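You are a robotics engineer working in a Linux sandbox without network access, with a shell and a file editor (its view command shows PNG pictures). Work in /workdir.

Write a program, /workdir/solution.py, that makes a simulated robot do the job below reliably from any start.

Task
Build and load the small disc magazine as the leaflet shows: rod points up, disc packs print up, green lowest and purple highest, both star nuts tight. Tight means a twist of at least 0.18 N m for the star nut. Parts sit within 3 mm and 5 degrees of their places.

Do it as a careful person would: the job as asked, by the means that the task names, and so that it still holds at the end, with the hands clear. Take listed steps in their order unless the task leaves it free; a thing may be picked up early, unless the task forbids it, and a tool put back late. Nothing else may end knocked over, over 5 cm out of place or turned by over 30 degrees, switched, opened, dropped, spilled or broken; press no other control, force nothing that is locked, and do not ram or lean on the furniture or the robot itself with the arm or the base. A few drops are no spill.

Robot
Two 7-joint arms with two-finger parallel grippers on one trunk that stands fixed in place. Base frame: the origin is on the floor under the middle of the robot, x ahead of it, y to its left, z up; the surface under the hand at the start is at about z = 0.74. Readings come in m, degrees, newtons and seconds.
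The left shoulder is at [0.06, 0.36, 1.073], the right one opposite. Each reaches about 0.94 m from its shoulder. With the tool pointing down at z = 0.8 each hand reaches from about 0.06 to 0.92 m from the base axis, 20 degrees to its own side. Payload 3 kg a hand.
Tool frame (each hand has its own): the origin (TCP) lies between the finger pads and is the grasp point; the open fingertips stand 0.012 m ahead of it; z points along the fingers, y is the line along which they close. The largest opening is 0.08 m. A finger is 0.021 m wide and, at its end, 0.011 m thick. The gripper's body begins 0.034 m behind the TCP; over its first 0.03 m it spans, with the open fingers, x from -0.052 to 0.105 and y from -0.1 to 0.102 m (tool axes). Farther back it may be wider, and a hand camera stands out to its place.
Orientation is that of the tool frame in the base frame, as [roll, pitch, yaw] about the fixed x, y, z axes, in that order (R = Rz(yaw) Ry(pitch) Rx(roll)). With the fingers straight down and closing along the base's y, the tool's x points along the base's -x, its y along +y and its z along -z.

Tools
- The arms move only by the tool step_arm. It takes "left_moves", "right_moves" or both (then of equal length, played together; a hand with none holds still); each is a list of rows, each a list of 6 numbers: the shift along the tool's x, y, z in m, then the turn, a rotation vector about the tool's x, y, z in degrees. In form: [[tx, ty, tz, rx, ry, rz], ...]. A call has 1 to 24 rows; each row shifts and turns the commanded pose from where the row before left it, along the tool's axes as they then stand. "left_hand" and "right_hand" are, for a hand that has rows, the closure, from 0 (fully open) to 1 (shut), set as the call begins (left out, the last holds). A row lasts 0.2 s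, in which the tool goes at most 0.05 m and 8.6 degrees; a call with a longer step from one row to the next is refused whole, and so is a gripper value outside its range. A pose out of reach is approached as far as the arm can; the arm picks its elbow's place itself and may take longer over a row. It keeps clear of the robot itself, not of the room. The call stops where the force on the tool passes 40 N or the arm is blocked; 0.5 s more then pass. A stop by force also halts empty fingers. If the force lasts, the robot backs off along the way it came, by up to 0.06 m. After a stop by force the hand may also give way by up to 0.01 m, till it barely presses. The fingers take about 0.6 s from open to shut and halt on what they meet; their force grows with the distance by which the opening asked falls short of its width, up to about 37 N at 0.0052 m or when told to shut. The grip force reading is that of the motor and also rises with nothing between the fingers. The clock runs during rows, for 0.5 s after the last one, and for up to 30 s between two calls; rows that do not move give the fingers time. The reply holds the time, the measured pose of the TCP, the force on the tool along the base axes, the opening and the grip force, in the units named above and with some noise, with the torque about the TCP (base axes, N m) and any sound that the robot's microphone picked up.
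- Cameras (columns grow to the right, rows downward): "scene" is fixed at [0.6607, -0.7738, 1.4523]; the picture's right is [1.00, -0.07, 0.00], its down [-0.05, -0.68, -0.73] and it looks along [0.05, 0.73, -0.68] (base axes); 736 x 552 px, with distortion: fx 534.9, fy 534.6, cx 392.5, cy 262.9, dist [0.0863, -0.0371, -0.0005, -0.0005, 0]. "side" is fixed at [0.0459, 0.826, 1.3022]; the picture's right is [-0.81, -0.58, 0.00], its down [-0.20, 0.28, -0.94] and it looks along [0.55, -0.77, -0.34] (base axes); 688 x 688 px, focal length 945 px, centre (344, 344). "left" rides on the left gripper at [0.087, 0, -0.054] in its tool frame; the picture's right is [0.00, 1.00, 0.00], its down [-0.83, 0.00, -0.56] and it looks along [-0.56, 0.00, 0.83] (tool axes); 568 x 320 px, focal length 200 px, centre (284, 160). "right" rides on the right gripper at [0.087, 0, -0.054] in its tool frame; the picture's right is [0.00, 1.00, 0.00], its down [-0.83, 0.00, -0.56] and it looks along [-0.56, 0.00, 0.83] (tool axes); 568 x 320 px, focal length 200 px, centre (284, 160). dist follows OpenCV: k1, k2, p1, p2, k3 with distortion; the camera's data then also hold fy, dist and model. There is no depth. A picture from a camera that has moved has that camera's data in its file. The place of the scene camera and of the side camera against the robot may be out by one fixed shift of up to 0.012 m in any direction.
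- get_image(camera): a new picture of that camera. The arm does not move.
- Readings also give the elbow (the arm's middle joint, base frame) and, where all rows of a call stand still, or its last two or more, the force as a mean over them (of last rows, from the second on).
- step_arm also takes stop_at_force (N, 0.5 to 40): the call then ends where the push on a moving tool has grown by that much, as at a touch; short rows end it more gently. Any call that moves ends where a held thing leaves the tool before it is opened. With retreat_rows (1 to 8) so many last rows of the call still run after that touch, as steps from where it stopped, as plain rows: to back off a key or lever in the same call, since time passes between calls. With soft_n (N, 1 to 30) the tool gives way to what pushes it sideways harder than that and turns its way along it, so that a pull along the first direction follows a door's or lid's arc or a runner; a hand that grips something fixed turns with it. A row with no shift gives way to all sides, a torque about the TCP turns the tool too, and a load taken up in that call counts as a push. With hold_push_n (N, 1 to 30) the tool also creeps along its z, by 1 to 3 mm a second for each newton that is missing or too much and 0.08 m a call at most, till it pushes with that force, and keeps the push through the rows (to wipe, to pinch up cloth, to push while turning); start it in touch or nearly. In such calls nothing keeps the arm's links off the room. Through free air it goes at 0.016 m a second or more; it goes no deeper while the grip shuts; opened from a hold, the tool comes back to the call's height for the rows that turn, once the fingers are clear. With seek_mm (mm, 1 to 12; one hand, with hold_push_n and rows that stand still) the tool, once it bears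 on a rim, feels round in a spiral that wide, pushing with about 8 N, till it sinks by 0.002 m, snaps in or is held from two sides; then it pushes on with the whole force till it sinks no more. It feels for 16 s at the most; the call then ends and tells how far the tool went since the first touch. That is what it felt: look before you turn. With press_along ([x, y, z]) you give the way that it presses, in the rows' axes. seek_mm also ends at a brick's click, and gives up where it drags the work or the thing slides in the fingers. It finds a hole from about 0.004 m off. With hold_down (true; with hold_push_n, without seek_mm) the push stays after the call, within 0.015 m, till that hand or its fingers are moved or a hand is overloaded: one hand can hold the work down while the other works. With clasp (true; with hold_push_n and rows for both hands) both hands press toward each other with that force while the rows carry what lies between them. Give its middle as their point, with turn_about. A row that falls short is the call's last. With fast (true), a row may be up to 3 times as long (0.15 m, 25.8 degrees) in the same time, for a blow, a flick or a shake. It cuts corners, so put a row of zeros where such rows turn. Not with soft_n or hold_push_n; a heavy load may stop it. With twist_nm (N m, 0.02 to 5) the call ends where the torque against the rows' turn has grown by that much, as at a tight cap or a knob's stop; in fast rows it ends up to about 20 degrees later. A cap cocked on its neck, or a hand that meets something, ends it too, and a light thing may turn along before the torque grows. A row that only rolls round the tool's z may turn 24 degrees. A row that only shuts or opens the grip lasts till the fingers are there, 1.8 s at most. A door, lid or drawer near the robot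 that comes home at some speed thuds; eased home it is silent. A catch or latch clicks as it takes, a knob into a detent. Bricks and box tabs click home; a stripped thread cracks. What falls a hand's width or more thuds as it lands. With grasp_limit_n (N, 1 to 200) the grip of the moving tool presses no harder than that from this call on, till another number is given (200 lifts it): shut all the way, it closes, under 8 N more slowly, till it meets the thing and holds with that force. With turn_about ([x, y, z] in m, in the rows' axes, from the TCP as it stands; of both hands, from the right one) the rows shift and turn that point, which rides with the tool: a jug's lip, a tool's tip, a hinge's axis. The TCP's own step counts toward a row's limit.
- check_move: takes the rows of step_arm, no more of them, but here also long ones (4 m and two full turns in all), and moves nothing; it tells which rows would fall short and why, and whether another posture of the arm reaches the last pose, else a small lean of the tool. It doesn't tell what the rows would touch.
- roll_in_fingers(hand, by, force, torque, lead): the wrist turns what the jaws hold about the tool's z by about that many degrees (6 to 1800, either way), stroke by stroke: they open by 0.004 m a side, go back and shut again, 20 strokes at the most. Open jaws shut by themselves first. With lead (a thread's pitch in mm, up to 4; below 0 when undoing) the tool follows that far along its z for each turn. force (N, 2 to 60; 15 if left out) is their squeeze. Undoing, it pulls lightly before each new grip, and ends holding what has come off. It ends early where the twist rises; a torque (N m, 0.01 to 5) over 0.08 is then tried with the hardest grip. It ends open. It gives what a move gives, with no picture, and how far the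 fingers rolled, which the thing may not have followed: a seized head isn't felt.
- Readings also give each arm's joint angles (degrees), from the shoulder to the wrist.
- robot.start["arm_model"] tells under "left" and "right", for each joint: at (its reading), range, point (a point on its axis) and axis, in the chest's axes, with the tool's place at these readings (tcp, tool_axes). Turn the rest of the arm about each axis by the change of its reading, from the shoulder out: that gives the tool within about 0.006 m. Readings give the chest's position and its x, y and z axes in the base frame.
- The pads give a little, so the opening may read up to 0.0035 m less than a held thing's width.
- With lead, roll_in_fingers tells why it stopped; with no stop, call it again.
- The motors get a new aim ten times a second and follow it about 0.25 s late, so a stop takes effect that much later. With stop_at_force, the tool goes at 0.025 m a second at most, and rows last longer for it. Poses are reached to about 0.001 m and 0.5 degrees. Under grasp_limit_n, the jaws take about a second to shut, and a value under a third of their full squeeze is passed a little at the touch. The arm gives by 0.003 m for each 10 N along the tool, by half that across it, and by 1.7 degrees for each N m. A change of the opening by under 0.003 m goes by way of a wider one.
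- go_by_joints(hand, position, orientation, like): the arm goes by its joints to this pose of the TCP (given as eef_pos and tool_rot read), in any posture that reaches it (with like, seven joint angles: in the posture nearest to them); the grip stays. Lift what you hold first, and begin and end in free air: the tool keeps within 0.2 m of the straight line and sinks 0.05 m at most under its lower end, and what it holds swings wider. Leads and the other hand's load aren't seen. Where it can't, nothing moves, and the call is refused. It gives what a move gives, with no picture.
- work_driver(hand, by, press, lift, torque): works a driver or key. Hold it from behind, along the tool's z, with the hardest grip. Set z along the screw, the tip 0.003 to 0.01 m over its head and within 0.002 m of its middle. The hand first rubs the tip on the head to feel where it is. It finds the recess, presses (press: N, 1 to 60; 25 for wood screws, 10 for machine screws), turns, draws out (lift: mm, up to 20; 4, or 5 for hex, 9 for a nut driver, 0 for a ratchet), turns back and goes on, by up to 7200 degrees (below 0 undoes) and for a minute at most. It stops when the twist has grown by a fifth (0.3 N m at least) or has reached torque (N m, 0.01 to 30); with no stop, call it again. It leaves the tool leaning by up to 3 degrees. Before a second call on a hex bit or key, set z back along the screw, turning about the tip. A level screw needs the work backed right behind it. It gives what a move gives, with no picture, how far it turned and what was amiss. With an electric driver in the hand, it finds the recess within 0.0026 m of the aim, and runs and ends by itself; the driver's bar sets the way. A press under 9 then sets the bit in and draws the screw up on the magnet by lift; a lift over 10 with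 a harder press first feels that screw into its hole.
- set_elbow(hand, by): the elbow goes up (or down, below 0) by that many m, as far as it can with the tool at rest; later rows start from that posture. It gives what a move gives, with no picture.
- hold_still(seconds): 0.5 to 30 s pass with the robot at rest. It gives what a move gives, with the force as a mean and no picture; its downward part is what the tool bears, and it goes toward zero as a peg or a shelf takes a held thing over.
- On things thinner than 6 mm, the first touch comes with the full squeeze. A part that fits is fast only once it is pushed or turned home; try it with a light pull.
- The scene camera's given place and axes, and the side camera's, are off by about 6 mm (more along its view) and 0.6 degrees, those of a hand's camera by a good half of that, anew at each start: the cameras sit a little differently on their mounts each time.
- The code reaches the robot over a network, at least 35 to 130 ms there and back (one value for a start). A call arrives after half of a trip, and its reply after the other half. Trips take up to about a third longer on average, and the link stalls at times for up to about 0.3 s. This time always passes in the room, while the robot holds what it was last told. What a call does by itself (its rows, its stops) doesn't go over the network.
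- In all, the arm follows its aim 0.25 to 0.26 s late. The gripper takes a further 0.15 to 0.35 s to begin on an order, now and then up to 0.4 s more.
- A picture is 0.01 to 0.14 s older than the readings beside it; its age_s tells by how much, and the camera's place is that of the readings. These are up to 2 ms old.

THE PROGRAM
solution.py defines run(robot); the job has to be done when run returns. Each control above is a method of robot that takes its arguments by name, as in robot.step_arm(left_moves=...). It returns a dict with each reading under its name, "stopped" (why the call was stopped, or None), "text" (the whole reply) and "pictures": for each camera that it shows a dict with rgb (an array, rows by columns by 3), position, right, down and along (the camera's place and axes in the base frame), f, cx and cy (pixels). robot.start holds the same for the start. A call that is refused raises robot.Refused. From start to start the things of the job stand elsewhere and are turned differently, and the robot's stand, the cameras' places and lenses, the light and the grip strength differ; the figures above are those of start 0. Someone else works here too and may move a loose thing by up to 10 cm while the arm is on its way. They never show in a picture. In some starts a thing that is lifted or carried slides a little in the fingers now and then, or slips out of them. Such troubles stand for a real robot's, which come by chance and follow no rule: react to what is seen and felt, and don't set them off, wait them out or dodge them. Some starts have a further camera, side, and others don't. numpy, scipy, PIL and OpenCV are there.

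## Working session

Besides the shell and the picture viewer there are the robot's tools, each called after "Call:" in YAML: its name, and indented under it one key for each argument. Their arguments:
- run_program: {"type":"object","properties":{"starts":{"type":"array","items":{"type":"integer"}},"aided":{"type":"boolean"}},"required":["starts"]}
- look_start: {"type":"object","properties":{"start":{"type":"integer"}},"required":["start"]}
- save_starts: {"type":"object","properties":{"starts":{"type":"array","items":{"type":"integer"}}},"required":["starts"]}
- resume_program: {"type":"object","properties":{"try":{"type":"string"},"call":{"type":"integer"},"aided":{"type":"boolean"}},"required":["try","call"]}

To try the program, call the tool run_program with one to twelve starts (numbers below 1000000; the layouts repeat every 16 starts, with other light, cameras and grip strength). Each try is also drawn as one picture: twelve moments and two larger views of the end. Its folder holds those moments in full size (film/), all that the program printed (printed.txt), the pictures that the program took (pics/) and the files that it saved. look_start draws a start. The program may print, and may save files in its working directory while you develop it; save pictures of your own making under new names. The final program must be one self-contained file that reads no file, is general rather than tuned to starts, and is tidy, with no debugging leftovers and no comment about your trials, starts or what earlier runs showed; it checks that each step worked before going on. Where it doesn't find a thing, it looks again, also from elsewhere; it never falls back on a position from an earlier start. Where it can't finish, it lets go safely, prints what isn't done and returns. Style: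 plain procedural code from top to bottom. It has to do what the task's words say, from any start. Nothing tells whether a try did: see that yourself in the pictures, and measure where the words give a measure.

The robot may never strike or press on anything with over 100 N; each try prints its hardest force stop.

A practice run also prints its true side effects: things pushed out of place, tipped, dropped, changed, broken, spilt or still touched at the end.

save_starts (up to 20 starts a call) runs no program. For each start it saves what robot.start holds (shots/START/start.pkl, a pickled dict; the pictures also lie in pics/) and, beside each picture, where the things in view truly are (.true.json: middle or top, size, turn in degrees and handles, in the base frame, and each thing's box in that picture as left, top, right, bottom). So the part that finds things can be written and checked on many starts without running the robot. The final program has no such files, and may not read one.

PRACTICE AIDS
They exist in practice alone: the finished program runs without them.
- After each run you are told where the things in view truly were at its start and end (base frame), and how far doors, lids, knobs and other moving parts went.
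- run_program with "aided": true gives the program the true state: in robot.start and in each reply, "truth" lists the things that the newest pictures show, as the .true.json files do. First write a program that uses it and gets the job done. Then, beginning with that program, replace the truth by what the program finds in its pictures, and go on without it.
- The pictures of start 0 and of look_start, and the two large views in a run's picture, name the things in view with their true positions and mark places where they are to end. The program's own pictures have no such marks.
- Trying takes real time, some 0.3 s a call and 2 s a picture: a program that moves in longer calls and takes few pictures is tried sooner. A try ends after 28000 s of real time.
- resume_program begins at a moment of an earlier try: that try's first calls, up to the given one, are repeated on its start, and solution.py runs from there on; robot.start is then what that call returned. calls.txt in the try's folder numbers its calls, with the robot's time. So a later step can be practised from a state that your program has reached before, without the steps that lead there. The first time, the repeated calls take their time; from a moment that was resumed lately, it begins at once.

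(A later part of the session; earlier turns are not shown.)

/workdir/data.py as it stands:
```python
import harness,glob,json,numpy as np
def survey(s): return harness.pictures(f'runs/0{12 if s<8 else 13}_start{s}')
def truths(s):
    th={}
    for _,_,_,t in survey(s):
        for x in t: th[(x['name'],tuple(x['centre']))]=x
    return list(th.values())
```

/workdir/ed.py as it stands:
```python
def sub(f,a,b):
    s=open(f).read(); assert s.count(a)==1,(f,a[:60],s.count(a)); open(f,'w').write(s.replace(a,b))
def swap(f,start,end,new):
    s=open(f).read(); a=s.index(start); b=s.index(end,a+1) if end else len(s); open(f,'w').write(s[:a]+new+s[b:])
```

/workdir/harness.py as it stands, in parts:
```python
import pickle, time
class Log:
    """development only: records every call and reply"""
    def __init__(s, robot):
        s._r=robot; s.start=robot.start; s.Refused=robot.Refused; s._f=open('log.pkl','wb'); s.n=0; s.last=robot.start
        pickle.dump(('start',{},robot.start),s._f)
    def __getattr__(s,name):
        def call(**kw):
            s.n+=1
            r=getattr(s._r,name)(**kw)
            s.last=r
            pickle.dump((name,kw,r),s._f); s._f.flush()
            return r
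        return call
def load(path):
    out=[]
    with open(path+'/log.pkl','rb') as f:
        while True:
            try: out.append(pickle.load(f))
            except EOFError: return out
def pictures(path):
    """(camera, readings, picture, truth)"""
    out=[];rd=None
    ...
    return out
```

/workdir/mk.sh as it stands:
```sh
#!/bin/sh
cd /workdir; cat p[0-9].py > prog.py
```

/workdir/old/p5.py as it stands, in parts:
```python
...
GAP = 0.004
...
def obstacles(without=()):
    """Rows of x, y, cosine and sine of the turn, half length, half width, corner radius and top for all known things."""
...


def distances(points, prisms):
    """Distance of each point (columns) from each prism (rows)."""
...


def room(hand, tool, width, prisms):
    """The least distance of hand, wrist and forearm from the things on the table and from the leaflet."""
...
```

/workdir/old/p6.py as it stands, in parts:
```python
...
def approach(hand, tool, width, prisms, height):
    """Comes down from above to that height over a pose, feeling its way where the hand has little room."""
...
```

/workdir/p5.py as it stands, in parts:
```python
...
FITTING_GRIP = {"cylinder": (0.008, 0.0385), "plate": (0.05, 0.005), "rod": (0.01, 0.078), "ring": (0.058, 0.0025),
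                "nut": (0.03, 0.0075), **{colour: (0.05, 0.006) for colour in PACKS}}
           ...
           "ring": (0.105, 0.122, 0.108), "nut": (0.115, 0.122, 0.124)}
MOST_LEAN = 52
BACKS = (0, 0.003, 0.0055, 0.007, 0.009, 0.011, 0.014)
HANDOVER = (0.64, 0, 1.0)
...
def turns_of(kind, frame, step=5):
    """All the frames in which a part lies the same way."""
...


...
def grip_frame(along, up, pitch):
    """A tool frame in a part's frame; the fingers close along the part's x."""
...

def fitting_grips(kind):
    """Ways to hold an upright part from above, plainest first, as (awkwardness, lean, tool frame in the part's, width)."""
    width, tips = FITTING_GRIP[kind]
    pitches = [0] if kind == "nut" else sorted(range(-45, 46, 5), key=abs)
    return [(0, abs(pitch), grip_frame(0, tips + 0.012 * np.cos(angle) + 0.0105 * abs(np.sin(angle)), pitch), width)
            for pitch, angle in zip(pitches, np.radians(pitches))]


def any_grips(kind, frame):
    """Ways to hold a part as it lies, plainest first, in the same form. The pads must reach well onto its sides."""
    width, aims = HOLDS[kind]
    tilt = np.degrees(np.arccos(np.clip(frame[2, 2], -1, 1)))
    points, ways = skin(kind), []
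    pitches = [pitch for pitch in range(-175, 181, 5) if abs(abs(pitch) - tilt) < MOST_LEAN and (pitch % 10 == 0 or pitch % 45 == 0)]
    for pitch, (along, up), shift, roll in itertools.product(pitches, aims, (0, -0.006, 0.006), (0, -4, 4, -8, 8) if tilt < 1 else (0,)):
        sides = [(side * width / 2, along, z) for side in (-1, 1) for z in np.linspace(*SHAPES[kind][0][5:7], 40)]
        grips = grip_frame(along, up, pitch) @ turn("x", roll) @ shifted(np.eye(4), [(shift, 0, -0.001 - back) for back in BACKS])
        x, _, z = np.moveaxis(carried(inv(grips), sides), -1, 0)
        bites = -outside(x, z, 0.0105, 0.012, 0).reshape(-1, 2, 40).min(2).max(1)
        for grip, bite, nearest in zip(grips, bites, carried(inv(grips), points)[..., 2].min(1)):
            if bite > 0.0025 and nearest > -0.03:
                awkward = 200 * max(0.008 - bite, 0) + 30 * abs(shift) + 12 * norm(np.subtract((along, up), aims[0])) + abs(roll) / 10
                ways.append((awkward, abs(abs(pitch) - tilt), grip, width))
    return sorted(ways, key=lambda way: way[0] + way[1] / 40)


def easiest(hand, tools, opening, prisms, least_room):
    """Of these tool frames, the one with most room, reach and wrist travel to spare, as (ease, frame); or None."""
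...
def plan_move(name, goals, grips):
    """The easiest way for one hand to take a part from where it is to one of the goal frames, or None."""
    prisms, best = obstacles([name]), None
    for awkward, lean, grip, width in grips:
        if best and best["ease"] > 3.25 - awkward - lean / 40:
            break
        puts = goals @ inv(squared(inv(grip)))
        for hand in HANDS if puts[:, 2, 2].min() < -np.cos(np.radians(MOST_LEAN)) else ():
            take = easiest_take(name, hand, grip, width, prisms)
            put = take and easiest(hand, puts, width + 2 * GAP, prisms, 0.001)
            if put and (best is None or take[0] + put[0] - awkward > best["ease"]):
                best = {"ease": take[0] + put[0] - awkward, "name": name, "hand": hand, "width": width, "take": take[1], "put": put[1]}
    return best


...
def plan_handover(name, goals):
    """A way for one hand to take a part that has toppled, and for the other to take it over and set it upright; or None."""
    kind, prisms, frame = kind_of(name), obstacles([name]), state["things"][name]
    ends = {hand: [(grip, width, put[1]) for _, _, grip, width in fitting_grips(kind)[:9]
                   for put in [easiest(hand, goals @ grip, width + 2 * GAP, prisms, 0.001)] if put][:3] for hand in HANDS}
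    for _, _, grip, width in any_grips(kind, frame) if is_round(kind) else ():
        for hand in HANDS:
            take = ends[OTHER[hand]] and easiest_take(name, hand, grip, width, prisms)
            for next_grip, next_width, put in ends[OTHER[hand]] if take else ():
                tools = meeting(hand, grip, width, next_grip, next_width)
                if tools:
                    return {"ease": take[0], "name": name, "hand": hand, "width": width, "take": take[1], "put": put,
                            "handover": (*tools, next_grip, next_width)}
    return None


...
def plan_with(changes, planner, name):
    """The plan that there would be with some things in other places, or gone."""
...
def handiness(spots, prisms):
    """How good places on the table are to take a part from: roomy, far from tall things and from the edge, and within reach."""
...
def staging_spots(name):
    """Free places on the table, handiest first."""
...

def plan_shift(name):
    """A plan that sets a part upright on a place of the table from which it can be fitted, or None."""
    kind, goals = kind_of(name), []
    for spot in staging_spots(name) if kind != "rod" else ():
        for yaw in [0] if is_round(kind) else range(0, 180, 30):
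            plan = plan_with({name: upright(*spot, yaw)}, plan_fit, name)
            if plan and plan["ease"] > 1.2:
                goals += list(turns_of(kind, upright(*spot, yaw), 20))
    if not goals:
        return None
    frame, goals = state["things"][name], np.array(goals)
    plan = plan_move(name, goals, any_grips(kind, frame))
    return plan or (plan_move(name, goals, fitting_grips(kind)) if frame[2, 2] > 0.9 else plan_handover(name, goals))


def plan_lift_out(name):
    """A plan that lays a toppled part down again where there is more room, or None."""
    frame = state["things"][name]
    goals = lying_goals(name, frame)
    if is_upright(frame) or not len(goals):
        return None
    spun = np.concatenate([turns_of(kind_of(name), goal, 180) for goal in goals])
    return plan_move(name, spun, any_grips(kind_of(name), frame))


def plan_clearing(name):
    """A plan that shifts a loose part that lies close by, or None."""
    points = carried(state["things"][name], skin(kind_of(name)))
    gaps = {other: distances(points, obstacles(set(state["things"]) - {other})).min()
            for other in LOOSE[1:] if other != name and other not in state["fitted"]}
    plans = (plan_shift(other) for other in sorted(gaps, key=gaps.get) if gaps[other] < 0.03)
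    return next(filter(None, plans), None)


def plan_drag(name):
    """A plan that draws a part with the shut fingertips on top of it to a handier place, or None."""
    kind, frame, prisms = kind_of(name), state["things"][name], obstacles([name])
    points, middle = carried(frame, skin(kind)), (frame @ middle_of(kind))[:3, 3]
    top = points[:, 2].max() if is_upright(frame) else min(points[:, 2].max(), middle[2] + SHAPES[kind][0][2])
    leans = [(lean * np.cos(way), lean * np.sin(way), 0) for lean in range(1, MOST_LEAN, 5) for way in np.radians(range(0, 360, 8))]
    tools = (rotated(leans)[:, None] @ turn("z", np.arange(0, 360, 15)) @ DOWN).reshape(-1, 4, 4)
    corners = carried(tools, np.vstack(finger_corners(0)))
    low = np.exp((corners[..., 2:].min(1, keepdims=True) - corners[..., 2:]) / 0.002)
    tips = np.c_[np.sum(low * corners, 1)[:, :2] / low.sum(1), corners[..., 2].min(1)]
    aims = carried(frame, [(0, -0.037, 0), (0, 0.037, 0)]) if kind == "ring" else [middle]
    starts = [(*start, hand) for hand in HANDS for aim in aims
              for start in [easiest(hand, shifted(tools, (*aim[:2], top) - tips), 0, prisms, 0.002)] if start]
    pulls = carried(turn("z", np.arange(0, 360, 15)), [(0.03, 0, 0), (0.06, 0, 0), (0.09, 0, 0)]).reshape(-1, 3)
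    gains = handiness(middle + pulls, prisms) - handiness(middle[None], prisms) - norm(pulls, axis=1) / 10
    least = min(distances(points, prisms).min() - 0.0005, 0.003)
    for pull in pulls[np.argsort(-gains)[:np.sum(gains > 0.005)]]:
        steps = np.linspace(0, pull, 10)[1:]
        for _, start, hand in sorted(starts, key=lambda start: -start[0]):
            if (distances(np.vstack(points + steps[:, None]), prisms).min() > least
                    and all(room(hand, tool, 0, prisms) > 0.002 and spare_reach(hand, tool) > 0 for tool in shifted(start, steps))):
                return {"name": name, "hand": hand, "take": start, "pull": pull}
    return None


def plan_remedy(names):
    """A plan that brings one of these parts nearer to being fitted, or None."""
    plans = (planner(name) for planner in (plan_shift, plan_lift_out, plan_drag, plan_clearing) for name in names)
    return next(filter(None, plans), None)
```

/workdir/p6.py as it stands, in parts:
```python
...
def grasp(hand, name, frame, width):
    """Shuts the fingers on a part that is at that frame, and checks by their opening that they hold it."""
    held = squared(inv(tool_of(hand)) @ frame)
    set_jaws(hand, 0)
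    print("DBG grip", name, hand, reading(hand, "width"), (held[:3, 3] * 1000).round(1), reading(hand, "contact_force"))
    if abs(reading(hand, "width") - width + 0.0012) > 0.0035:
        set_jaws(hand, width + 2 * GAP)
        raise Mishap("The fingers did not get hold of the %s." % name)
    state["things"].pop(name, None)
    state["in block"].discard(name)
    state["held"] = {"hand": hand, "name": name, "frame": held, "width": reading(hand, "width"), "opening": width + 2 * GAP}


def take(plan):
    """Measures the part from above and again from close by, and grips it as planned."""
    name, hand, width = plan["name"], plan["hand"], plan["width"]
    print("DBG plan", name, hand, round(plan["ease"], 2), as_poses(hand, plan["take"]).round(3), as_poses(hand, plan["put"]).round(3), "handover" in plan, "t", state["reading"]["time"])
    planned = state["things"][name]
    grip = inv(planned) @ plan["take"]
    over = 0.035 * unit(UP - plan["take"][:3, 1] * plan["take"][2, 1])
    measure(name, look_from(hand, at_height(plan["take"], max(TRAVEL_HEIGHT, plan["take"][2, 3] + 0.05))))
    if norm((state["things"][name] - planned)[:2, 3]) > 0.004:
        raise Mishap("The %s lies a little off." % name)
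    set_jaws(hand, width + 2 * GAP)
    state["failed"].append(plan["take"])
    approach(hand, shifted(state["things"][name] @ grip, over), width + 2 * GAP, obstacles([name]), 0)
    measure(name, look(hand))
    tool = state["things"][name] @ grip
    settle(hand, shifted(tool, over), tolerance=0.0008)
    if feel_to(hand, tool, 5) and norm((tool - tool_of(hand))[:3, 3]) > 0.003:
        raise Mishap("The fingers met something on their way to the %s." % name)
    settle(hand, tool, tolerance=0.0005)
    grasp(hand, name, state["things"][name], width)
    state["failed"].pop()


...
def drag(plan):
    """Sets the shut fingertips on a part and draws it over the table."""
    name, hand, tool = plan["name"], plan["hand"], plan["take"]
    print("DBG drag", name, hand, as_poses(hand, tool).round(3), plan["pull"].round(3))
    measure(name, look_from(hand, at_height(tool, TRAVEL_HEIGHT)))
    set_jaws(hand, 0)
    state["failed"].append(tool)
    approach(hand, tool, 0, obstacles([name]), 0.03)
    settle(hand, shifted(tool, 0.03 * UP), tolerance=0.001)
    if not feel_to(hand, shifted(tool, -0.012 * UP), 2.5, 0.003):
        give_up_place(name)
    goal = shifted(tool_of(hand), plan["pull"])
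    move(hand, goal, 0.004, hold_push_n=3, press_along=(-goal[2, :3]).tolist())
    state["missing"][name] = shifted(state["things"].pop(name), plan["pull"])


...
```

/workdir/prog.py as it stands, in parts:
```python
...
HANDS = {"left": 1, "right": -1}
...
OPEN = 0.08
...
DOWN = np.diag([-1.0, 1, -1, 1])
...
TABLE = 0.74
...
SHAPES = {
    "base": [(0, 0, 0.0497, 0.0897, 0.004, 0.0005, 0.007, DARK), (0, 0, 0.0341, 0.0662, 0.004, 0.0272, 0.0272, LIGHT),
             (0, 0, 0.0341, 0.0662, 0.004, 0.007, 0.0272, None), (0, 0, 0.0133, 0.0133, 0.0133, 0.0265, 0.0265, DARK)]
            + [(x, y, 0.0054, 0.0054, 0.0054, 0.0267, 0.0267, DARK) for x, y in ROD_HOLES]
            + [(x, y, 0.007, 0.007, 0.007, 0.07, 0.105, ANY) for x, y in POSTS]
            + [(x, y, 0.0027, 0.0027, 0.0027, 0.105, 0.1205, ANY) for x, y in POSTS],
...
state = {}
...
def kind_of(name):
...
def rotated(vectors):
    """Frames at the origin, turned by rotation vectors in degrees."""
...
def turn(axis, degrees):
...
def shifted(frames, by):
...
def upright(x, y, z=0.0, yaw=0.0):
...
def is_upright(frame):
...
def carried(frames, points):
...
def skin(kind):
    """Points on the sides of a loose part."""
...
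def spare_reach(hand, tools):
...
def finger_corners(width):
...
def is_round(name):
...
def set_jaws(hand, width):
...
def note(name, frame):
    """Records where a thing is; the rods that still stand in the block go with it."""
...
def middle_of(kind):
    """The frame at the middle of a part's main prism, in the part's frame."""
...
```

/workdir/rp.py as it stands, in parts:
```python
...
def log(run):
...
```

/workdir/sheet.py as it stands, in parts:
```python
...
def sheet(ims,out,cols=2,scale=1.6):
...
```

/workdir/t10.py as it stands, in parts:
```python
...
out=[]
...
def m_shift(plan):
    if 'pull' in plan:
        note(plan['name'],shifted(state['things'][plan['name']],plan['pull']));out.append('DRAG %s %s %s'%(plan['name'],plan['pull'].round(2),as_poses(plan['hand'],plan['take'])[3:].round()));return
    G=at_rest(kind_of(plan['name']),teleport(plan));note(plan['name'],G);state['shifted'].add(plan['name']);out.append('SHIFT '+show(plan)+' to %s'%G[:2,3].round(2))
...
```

```bash
cd /workdir && python - <<'E'
from ed import *
swap('p5.py','def fitting_grips(kind):','def any_grips','''def fitting_grips(kind, rolls=(0,)):
    """Ways to hold an upright part from above, plainest first, as (awkwardness, lean, tool frame in the part's, width)."""
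    width, tips = FITTING_GRIP[kind]
    ways = []
    for pitch, roll in itertools.product([0] if kind == "nut" else range(-45, 46, 5), rolls):
        height = tips + 0.012 * np.cos(np.radians(pitch)) + 0.0105 * np.sin(np.radians(abs(pitch))) + 0.0002 * abs(roll)
        ways.append((abs(roll) / 20, abs(pitch), grip_frame(0, height, pitch) @ turn("x", roll), width))
    return sorted(ways, key=lambda way: way[0] + way[1] / 40)


''')
swap('p5.py','def plan_shift(name):','def plan_lift_out','''def plan_shift(name):
    """A plan that sets a part upright on a place of the table from which it can be fitted, or None."""
    kind, frame, goals = kind_of(name), state["things"][name], []
    for spot in staging_spots(name) if kind != "rod" or is_upright(frame) else ():
        for yaw in [0] if is_round(kind) else range(0, 180, 30):
            plan = plan_with({name: upright(*spot, yaw)}, plan_fit, name)
            if plan and plan["ease"] > 1.2:
                goals += list(turns_of(kind, upright(*spot, yaw), 20))
    if not goals:
        return None
    goals = np.array(goals)
    if frame[2, 2] < 0.9:
        return plan_move(name, goals, any_grips(kind, frame)) or plan_handover(name, goals)
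    from_above = fitting_grips(kind, range(-18, 19, 6) if kind in TALL else (0,))
    return plan_move(name, goals, sorted(from_above + any_grips(kind, frame), key=lambda way: way[0] + way[1] / 40))


''')
swap('p5.py','def plan_clearing(name):',None,'''def plan_clearing(name):
    """A plan that shifts a loose part that is in the way of taking this one, or None."""
    loose = [other for other in state["things"] if other not in (name, "base", "block", *state["fitted"])]
    plans = (plan_with(dict.fromkeys(loose), planner, name) for planner in (plan_fit, plan_shift, plan_lift_out, plan_drag))
    plan = next(filter(None, plans), None)
    rooms = {other: room(plan["hand"], plan["take"], plan["opening"], obstacles(set(state["things"]) - {other}))
             for other in loose} if plan else {}
    plans = (plan_shift(other) for other in sorted(rooms, key=rooms.get) if rooms[other] < 0.004)
    return next(filter(None, plans), None)


def fingertip_places(aim, opening, finger):
    """Tool frames that set the tip of one finger, or of both when they are shut, on a point, and no other on the table."""
    leans = [(lean * np.cos(way), lean * np.sin(way), 0) for lean in range(1, MOST_LEAN, 5) for way in np.radians(range(0, 360, 8))]
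    tools = (rotated(leans)[:, None] @ turn("z", np.arange(0, 360, 15)) @ DOWN).reshape(-1, 4, 4)
    corners = carried(tools, finger_corners(opening)[finger] if opening else np.vstack(finger_corners(0)))
    low = np.exp((corners[..., 2:].min(1, keepdims=True) - corners[..., 2:]) / 0.002)
    tools = shifted(tools, aim - np.c_[np.sum(low * corners, 1)[:, :2] / low.sum(1), corners[..., 2].min(1)])
    return tools[carried(tools, np.vstack(finger_corners(opening)))[..., 2].min(1) > TABLE + 0.005]


def plan_drag(name):
    """A plan that draws a part, with a fingertip on top of it, to a handier place; or None. An open hand reaches farther."""
    kind, frame, prisms = kind_of(name), state["things"][name], obstacles([name])
    points, middle = carried(frame, skin(kind)), (frame @ middle_of(kind))[:3, 3]
    top = points[:, 2].max() if is_upright(frame) else min(points[:, 2].max(), middle[2] + SHAPES[kind][0][2])
    aims = carried(frame, [(0, -0.037, 0), (0, 0.037, 0)]) if kind == "ring" else [middle]
    starts = [(start[0] - 3 * opening, start[1], hand, opening)
              for aim, hand, (opening, finger) in itertools.product(aims, HANDS, ((0, 0), (OPEN, 0), (OPEN, 1)))
              for start in [easiest(hand, fingertip_places((*aim[:2], top), opening, finger), opening, prisms, 0.002)] if start]
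    pulls = carried(turn("z", np.arange(0, 360, 15)), [(0.03, 0, 0), (0.06, 0, 0), (0.09, 0, 0)]).reshape(-1, 3)
    gains = handiness(middle + pulls, prisms) - handiness(middle[None], prisms) - norm(pulls, axis=1) / 10
    least = min(distances(points, prisms).min() - 0.0005, 0.003)
    for pull in pulls[np.argsort(-gains)[:np.sum(gains > 0.005)]]:
        steps = np.linspace(0, pull, 10)[1:]
        for _, start, hand, opening in sorted(starts, key=lambda start: -start[0]):
            if (distances(np.vstack(points + steps[:, None]), prisms).min() > least
                    and all(room(hand, tool, opening, prisms) > 0.002 and spare_reach(hand, tool) > 0 for tool in shifted(start, steps))):
                return {"name": name, "hand": hand, "opening": opening, "take": start, "pull": pull}
    return None


def plan_remedy(names):
    """A plan that brings one of these parts nearer to being fitted, or None. Dragging would topple a tall part."""
    tall = any(kind_of(name) in TALL and is_upright(state["things"][name]) for name in names)
    planners = (plan_shift, plan_clearing, plan_drag) if tall else (plan_shift, plan_lift_out, plan_drag, plan_clearing)
    return next(filter(None, (planner(name) for planner in planners for name in names)), None)
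''')
sub('p5.py','MOST_LEAN = 52\n','TALL = ("cylinder", "rod")\nMOST_LEAN = 52\n')
sub('p5.py','''                best = {"ease": take[0] + put[0] - awkward, "name": name, "hand": hand, "width": width, "take": take[1], "put": put[1]}''',
'''                best = {"ease": take[0] + put[0] - awkward, "name": name, "hand": hand, "opening": width + 2 * GAP,
                        "take": take[1], "put": put[1]}''')
sub('p5.py','''"hand": hand, "width": width, "take": take[1], "put": put,''','''"hand": hand, "opening": width + 2 * GAP, "take": take[1], "put": put,''')
sub('p6.py','''    name, hand, width = plan["name"], plan["hand"], plan["width"]
''','''    name, hand, opening = plan["name"], plan["hand"], plan["opening"]
''')
sub('p6.py','''    set_jaws(hand, width + 2 * GAP)
    state["failed"].append(plan["take"])
    approach(hand, shifted(state["things"][name] @ grip, over), width + 2 * GAP, obstacles([name]), 0)''','''    set_jaws(hand, opening)
    state["failed"].append(plan["take"])
    approach(hand, shifted(state["things"][name] @ grip, over), opening, obstacles([name]), 0)''')
sub('p6.py','''    grasp(hand, name, state["things"][name], width)
''','''    grasp(hand, name, state["things"][name], opening - 2 * GAP)
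''')
sub('p6.py','''    set_jaws(hand, 0)
    state["failed"].append(tool)
    approach(hand, tool, 0, obstacles([name]), 0.03)''','''    set_jaws(hand, plan["opening"])
    state["failed"].append(tool)
    approach(hand, tool, plan["opening"], obstacles([name]), 0.03)''')
sub('p6.py','"""Sets the shut fingertips on a part and draws it over the table."""','"""Sets a fingertip on a part and draws it over the table."""')
sub('t10.py',"note(plan['name'],shifted(state['things'][plan['name']],plan['pull']));out.append('DRAG %s %s %s'%(plan['name'],","note(plan['name'],shifted(state['things'][plan['name']],0.75*plan['pull']));out.append('DRAG %s %s %s %s'%(plan['name'],plan['opening'],")
E
./mk.sh; (python t10.py 4 10 9 11 > v/o1.txt 2>&1 &  python t10.py 1 13 15 8 > v/o2.txt 2>&1; wait); cat v/o1.txt v/o2.txt
```

```text
4 42 DRAG plate 0 [-0.   -0.06  0.  ] [ 22. -14. 150.]; plate:r e0.8 l5 y3>l5 y70; SHIFT nut 2:l e2.2 l0 y2>l0 y-70 to [0.6  0.03]; DRAG nut 1 0.08 [-0.02  0.06  0.  ] [-36. -19. -30.]; SHIFT nut 1:l e1.7 l30 y-36>l30 y-90 to [ 0.62 -0.15]
10 20 SHIFT cylinder:l e1.5 l8 y-3>l5 y-30 to [0.71 0.43]; SHIFT nut 2:r e3.0 l10 y44>l10 y49 to [ 0.66 -0.29]
9 29 SHIFT cylinder:l e3.2 l0 y-58>l0 y-70 to [0.62 0.11]; DRAG ring 0 [-0.   -0.09  0.  ] [ 15. -22.  30.]; SHIFT nut 1:r e2.7 l20 y-2>l20 y90 to [0.62 0.18]
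11 21 SHIFT green:r e3.0 l10 y15>l10 y49 to [ 0.8 -0.3]; SHIFT ring:r e1.0 l20 y60>l20 y60 to [ 0.62 -0.15]; SHIFT nut 1:l e0.1 l13 y-19>l10 y-50 to [0.66 0.29]; SHIFT nut 2:l e-0.8 l31 y-206>l30 y-50 to [0.74 0.34]
1 32 SHIFT plate:l e2.3 l15 y-4>l15 y-90 to [ 0.62 -0.19]; SHIFT ring:r e2.2 l20 y86>l20 y60 to [ 0.63 -0.21]; SHIFT nut 1:l e1.5 l20 y-17>l20 y-50 to [0.62 0.33]; SHIFT nut 2:l e3.0 l10 y-2>l10 y-70 to [ 0.74 -0.04]
13 13 SHIFT green:r e1.5 l45 y183>l45 y50 to [ 0.63 -0.3 ]; SHIFT nut 1:l e1.4 l30 y-195>l30 y-50 to [0.61 0.32]
15 37 SHIFT cylinder:l e1.6 l40 y-169>l40 y-50 to [0.63 0.39]; SHIFT red:r e1.4 l40 y177>l40 y70 to [ 0.62 -0.1 ]; SHIFT nut 1:l e0.8 l10 y-200>l10 y-50 to [0.65 0.33]
8 12 SHIFT green:r e3.1 l5 y7>l5 y49 to [ 0.8  -0.29]; SHIFT nut 1:r e3.1 l0 y66>l0 y90 to [0.62 0.11]; SHIFT nut 2:l e2.2 l30 y-183>l30 y-50 to [0.65 0.35]
```

```bash
cd /workdir && mkdir -p bg && cp prog.py t10.py t12.py data.py harness.py bg/ && ln -sfn ../v bg/v && ln -sfn ../runs bg/runs && (cd bg && OMP_NUM_THREADS=1 nohup python t12.py 0 48 > ../v/r2.txt 2>&1 &) ; cat > mkheld.py <<'E'
"""collect in-hand pictures from v1 logs"""
from rp import *
import re,ast
KIND={'lift cylinder':'cylinder','lift plate':'plate','fine disc pack':'green','medium disc pack':'red','coarse disc pack':'purple','ring plate':'ring','star nut':'nut','guide rod':'rod'}
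out=[]
for d in sorted(glob.glob('runs/017_*')+glob.glob('runs/018_*')):
    txt=open(d+'/dbg.txt').read()
    mounts={h:np.array([float(x) for x in re.findall(r'DBG base %s .*\[([^\]]*)\]\n'%h,txt)[0].split()])/1000 for h in HANDS}
    L=log(d[5:]);rd=None
    for i,(n,kw,r) in enumerate(L):
        if 'left_eef_pos' in r:rd=r
        if n=='get_image' and r.get('truth'):
            h=kw['camera']
            if rd[h+'_width']>0.003 and rd[h+'_grasp_force']>10:
                T=np.array(rd[h+'_eef_pos']);t=min(r['truth'],key=lambda t:norm((np.array(t['centre'])-T)*(1,1,.3)))
                if t['name'] in KIND:out.append(dict(tag='%s_%d'%(d[5:],i),hand=h,mounts=mounts,reading={k:v for k,v in rd.items() if k not in('pictures','truth')},picture=r['pictures'][h],kind=KIND[t['name']],truth=t,start={k:v for k,v in L[0][2].items() if k!='pictures'},by=[-.03,.17,.07,-.03,.07,.07,-.03,-.13,-.03,-.13,.02,.02,-.03,-.03,.02,.07][int(d.split('start')[1])%16]))
pickle.dump(out,open('v/held.pkl','wb'));print(len(out),{k:sum(o['kind']==k for o in out) for k in KIND.values()})
from sheet import sheet
ims=[]
for k in ('cylinder','plate','rod','green','ring','nut'):ims+=[o['picture']['rgb'][:,124:444] for o in out if o['kind']==k][3:30:9][:3]
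sheet(ims,'v/a.png',6,1)
E
python mkheld.py
```

```text
Traceback (most recent call last):
  File "/workdir/mkheld.py", line 14, in <module>
    if rd[h+'_width']>0.003 and rd[h+'_grasp_force']>10:
       ~~^^^^^^^^^^^^
KeyError: 'scene_width'
```

View /workdir/v/a.png

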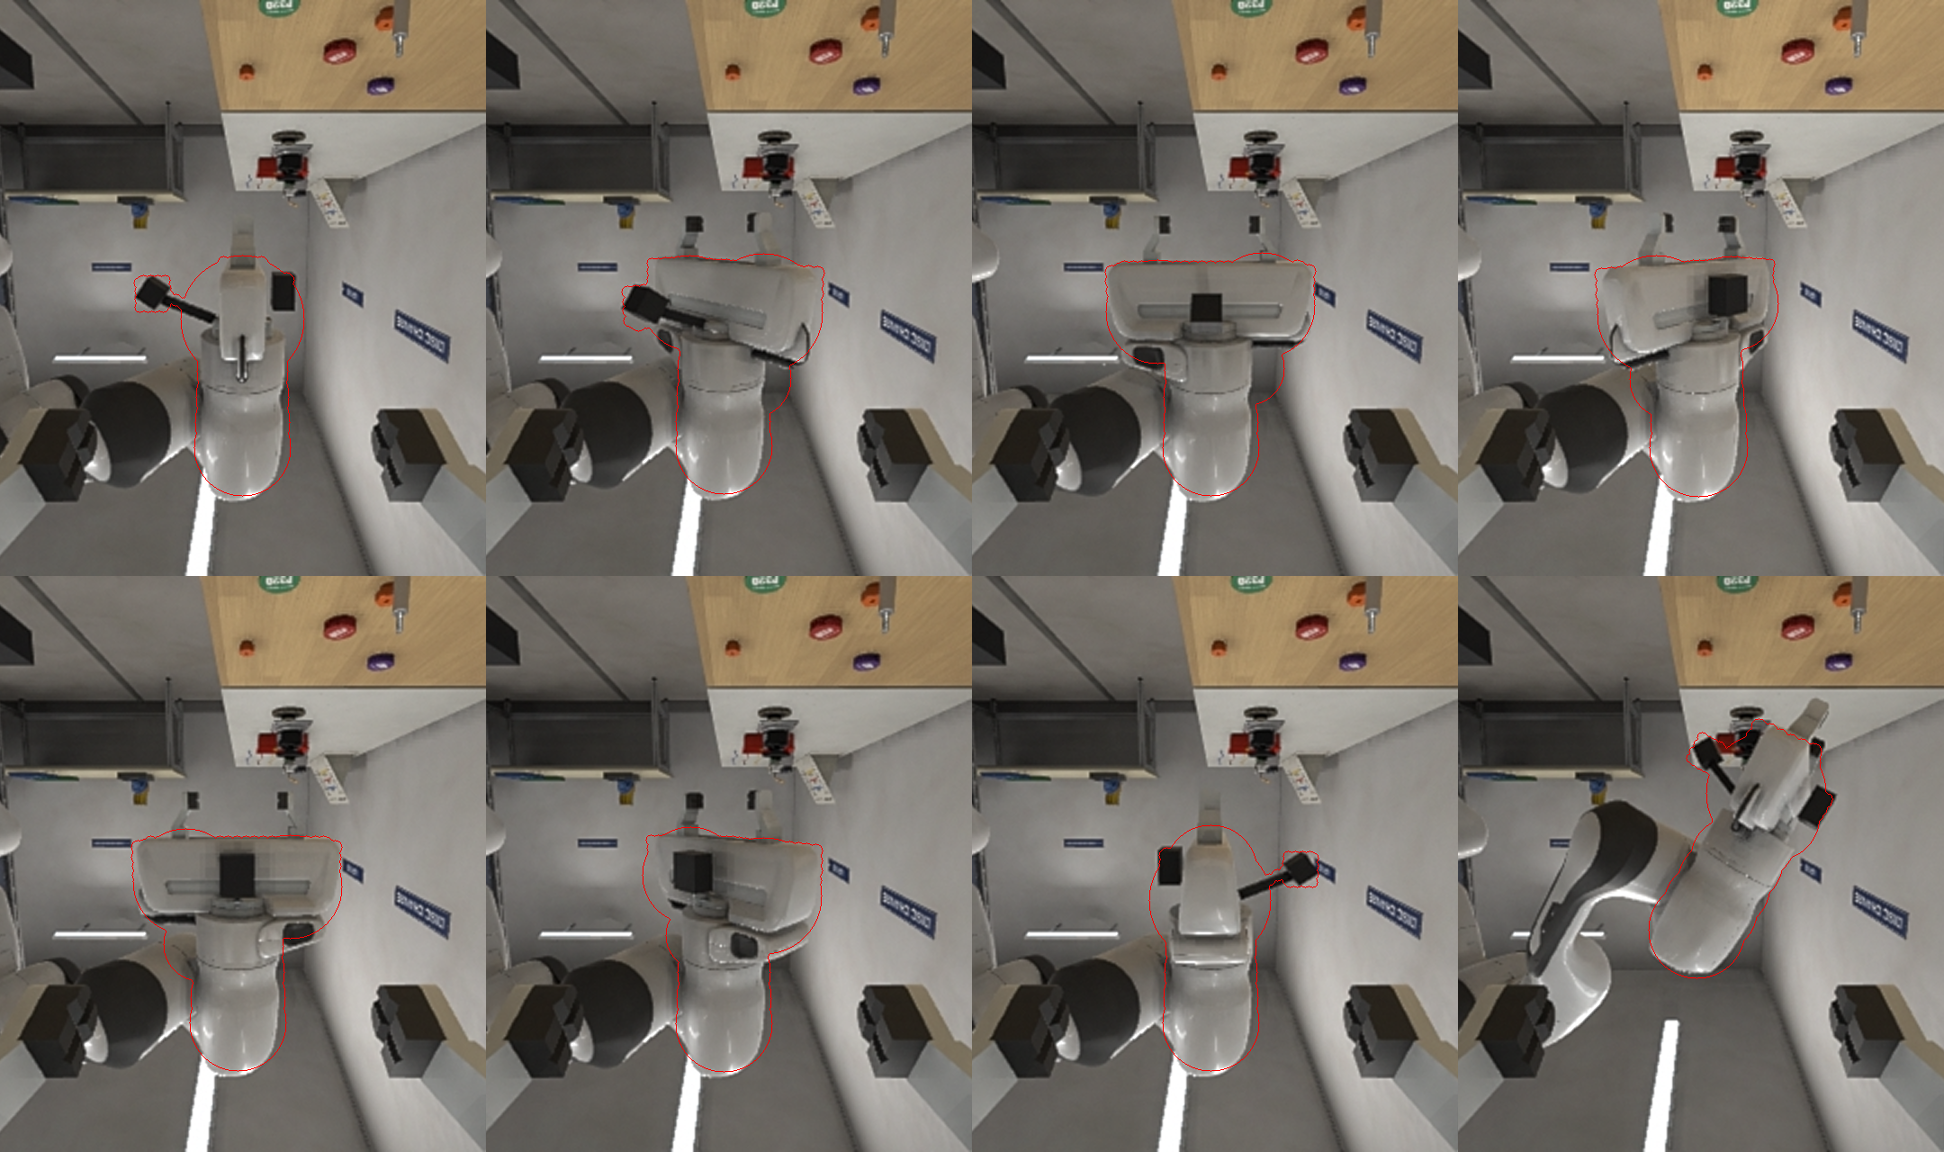

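```bash
cd /workdir && sed -i "s/if rd\[h+'_width'\]>0.003/if h in HANDS and rd[h+'_width']>0.003/" mkheld.py && python mkheld.py
```

```text
274 {'cylinder': 30, 'plate': 28, 'green': 22, 'red': 22, 'purple': 20, 'ring': 18, 'nut': 32, 'rod': 102}
```

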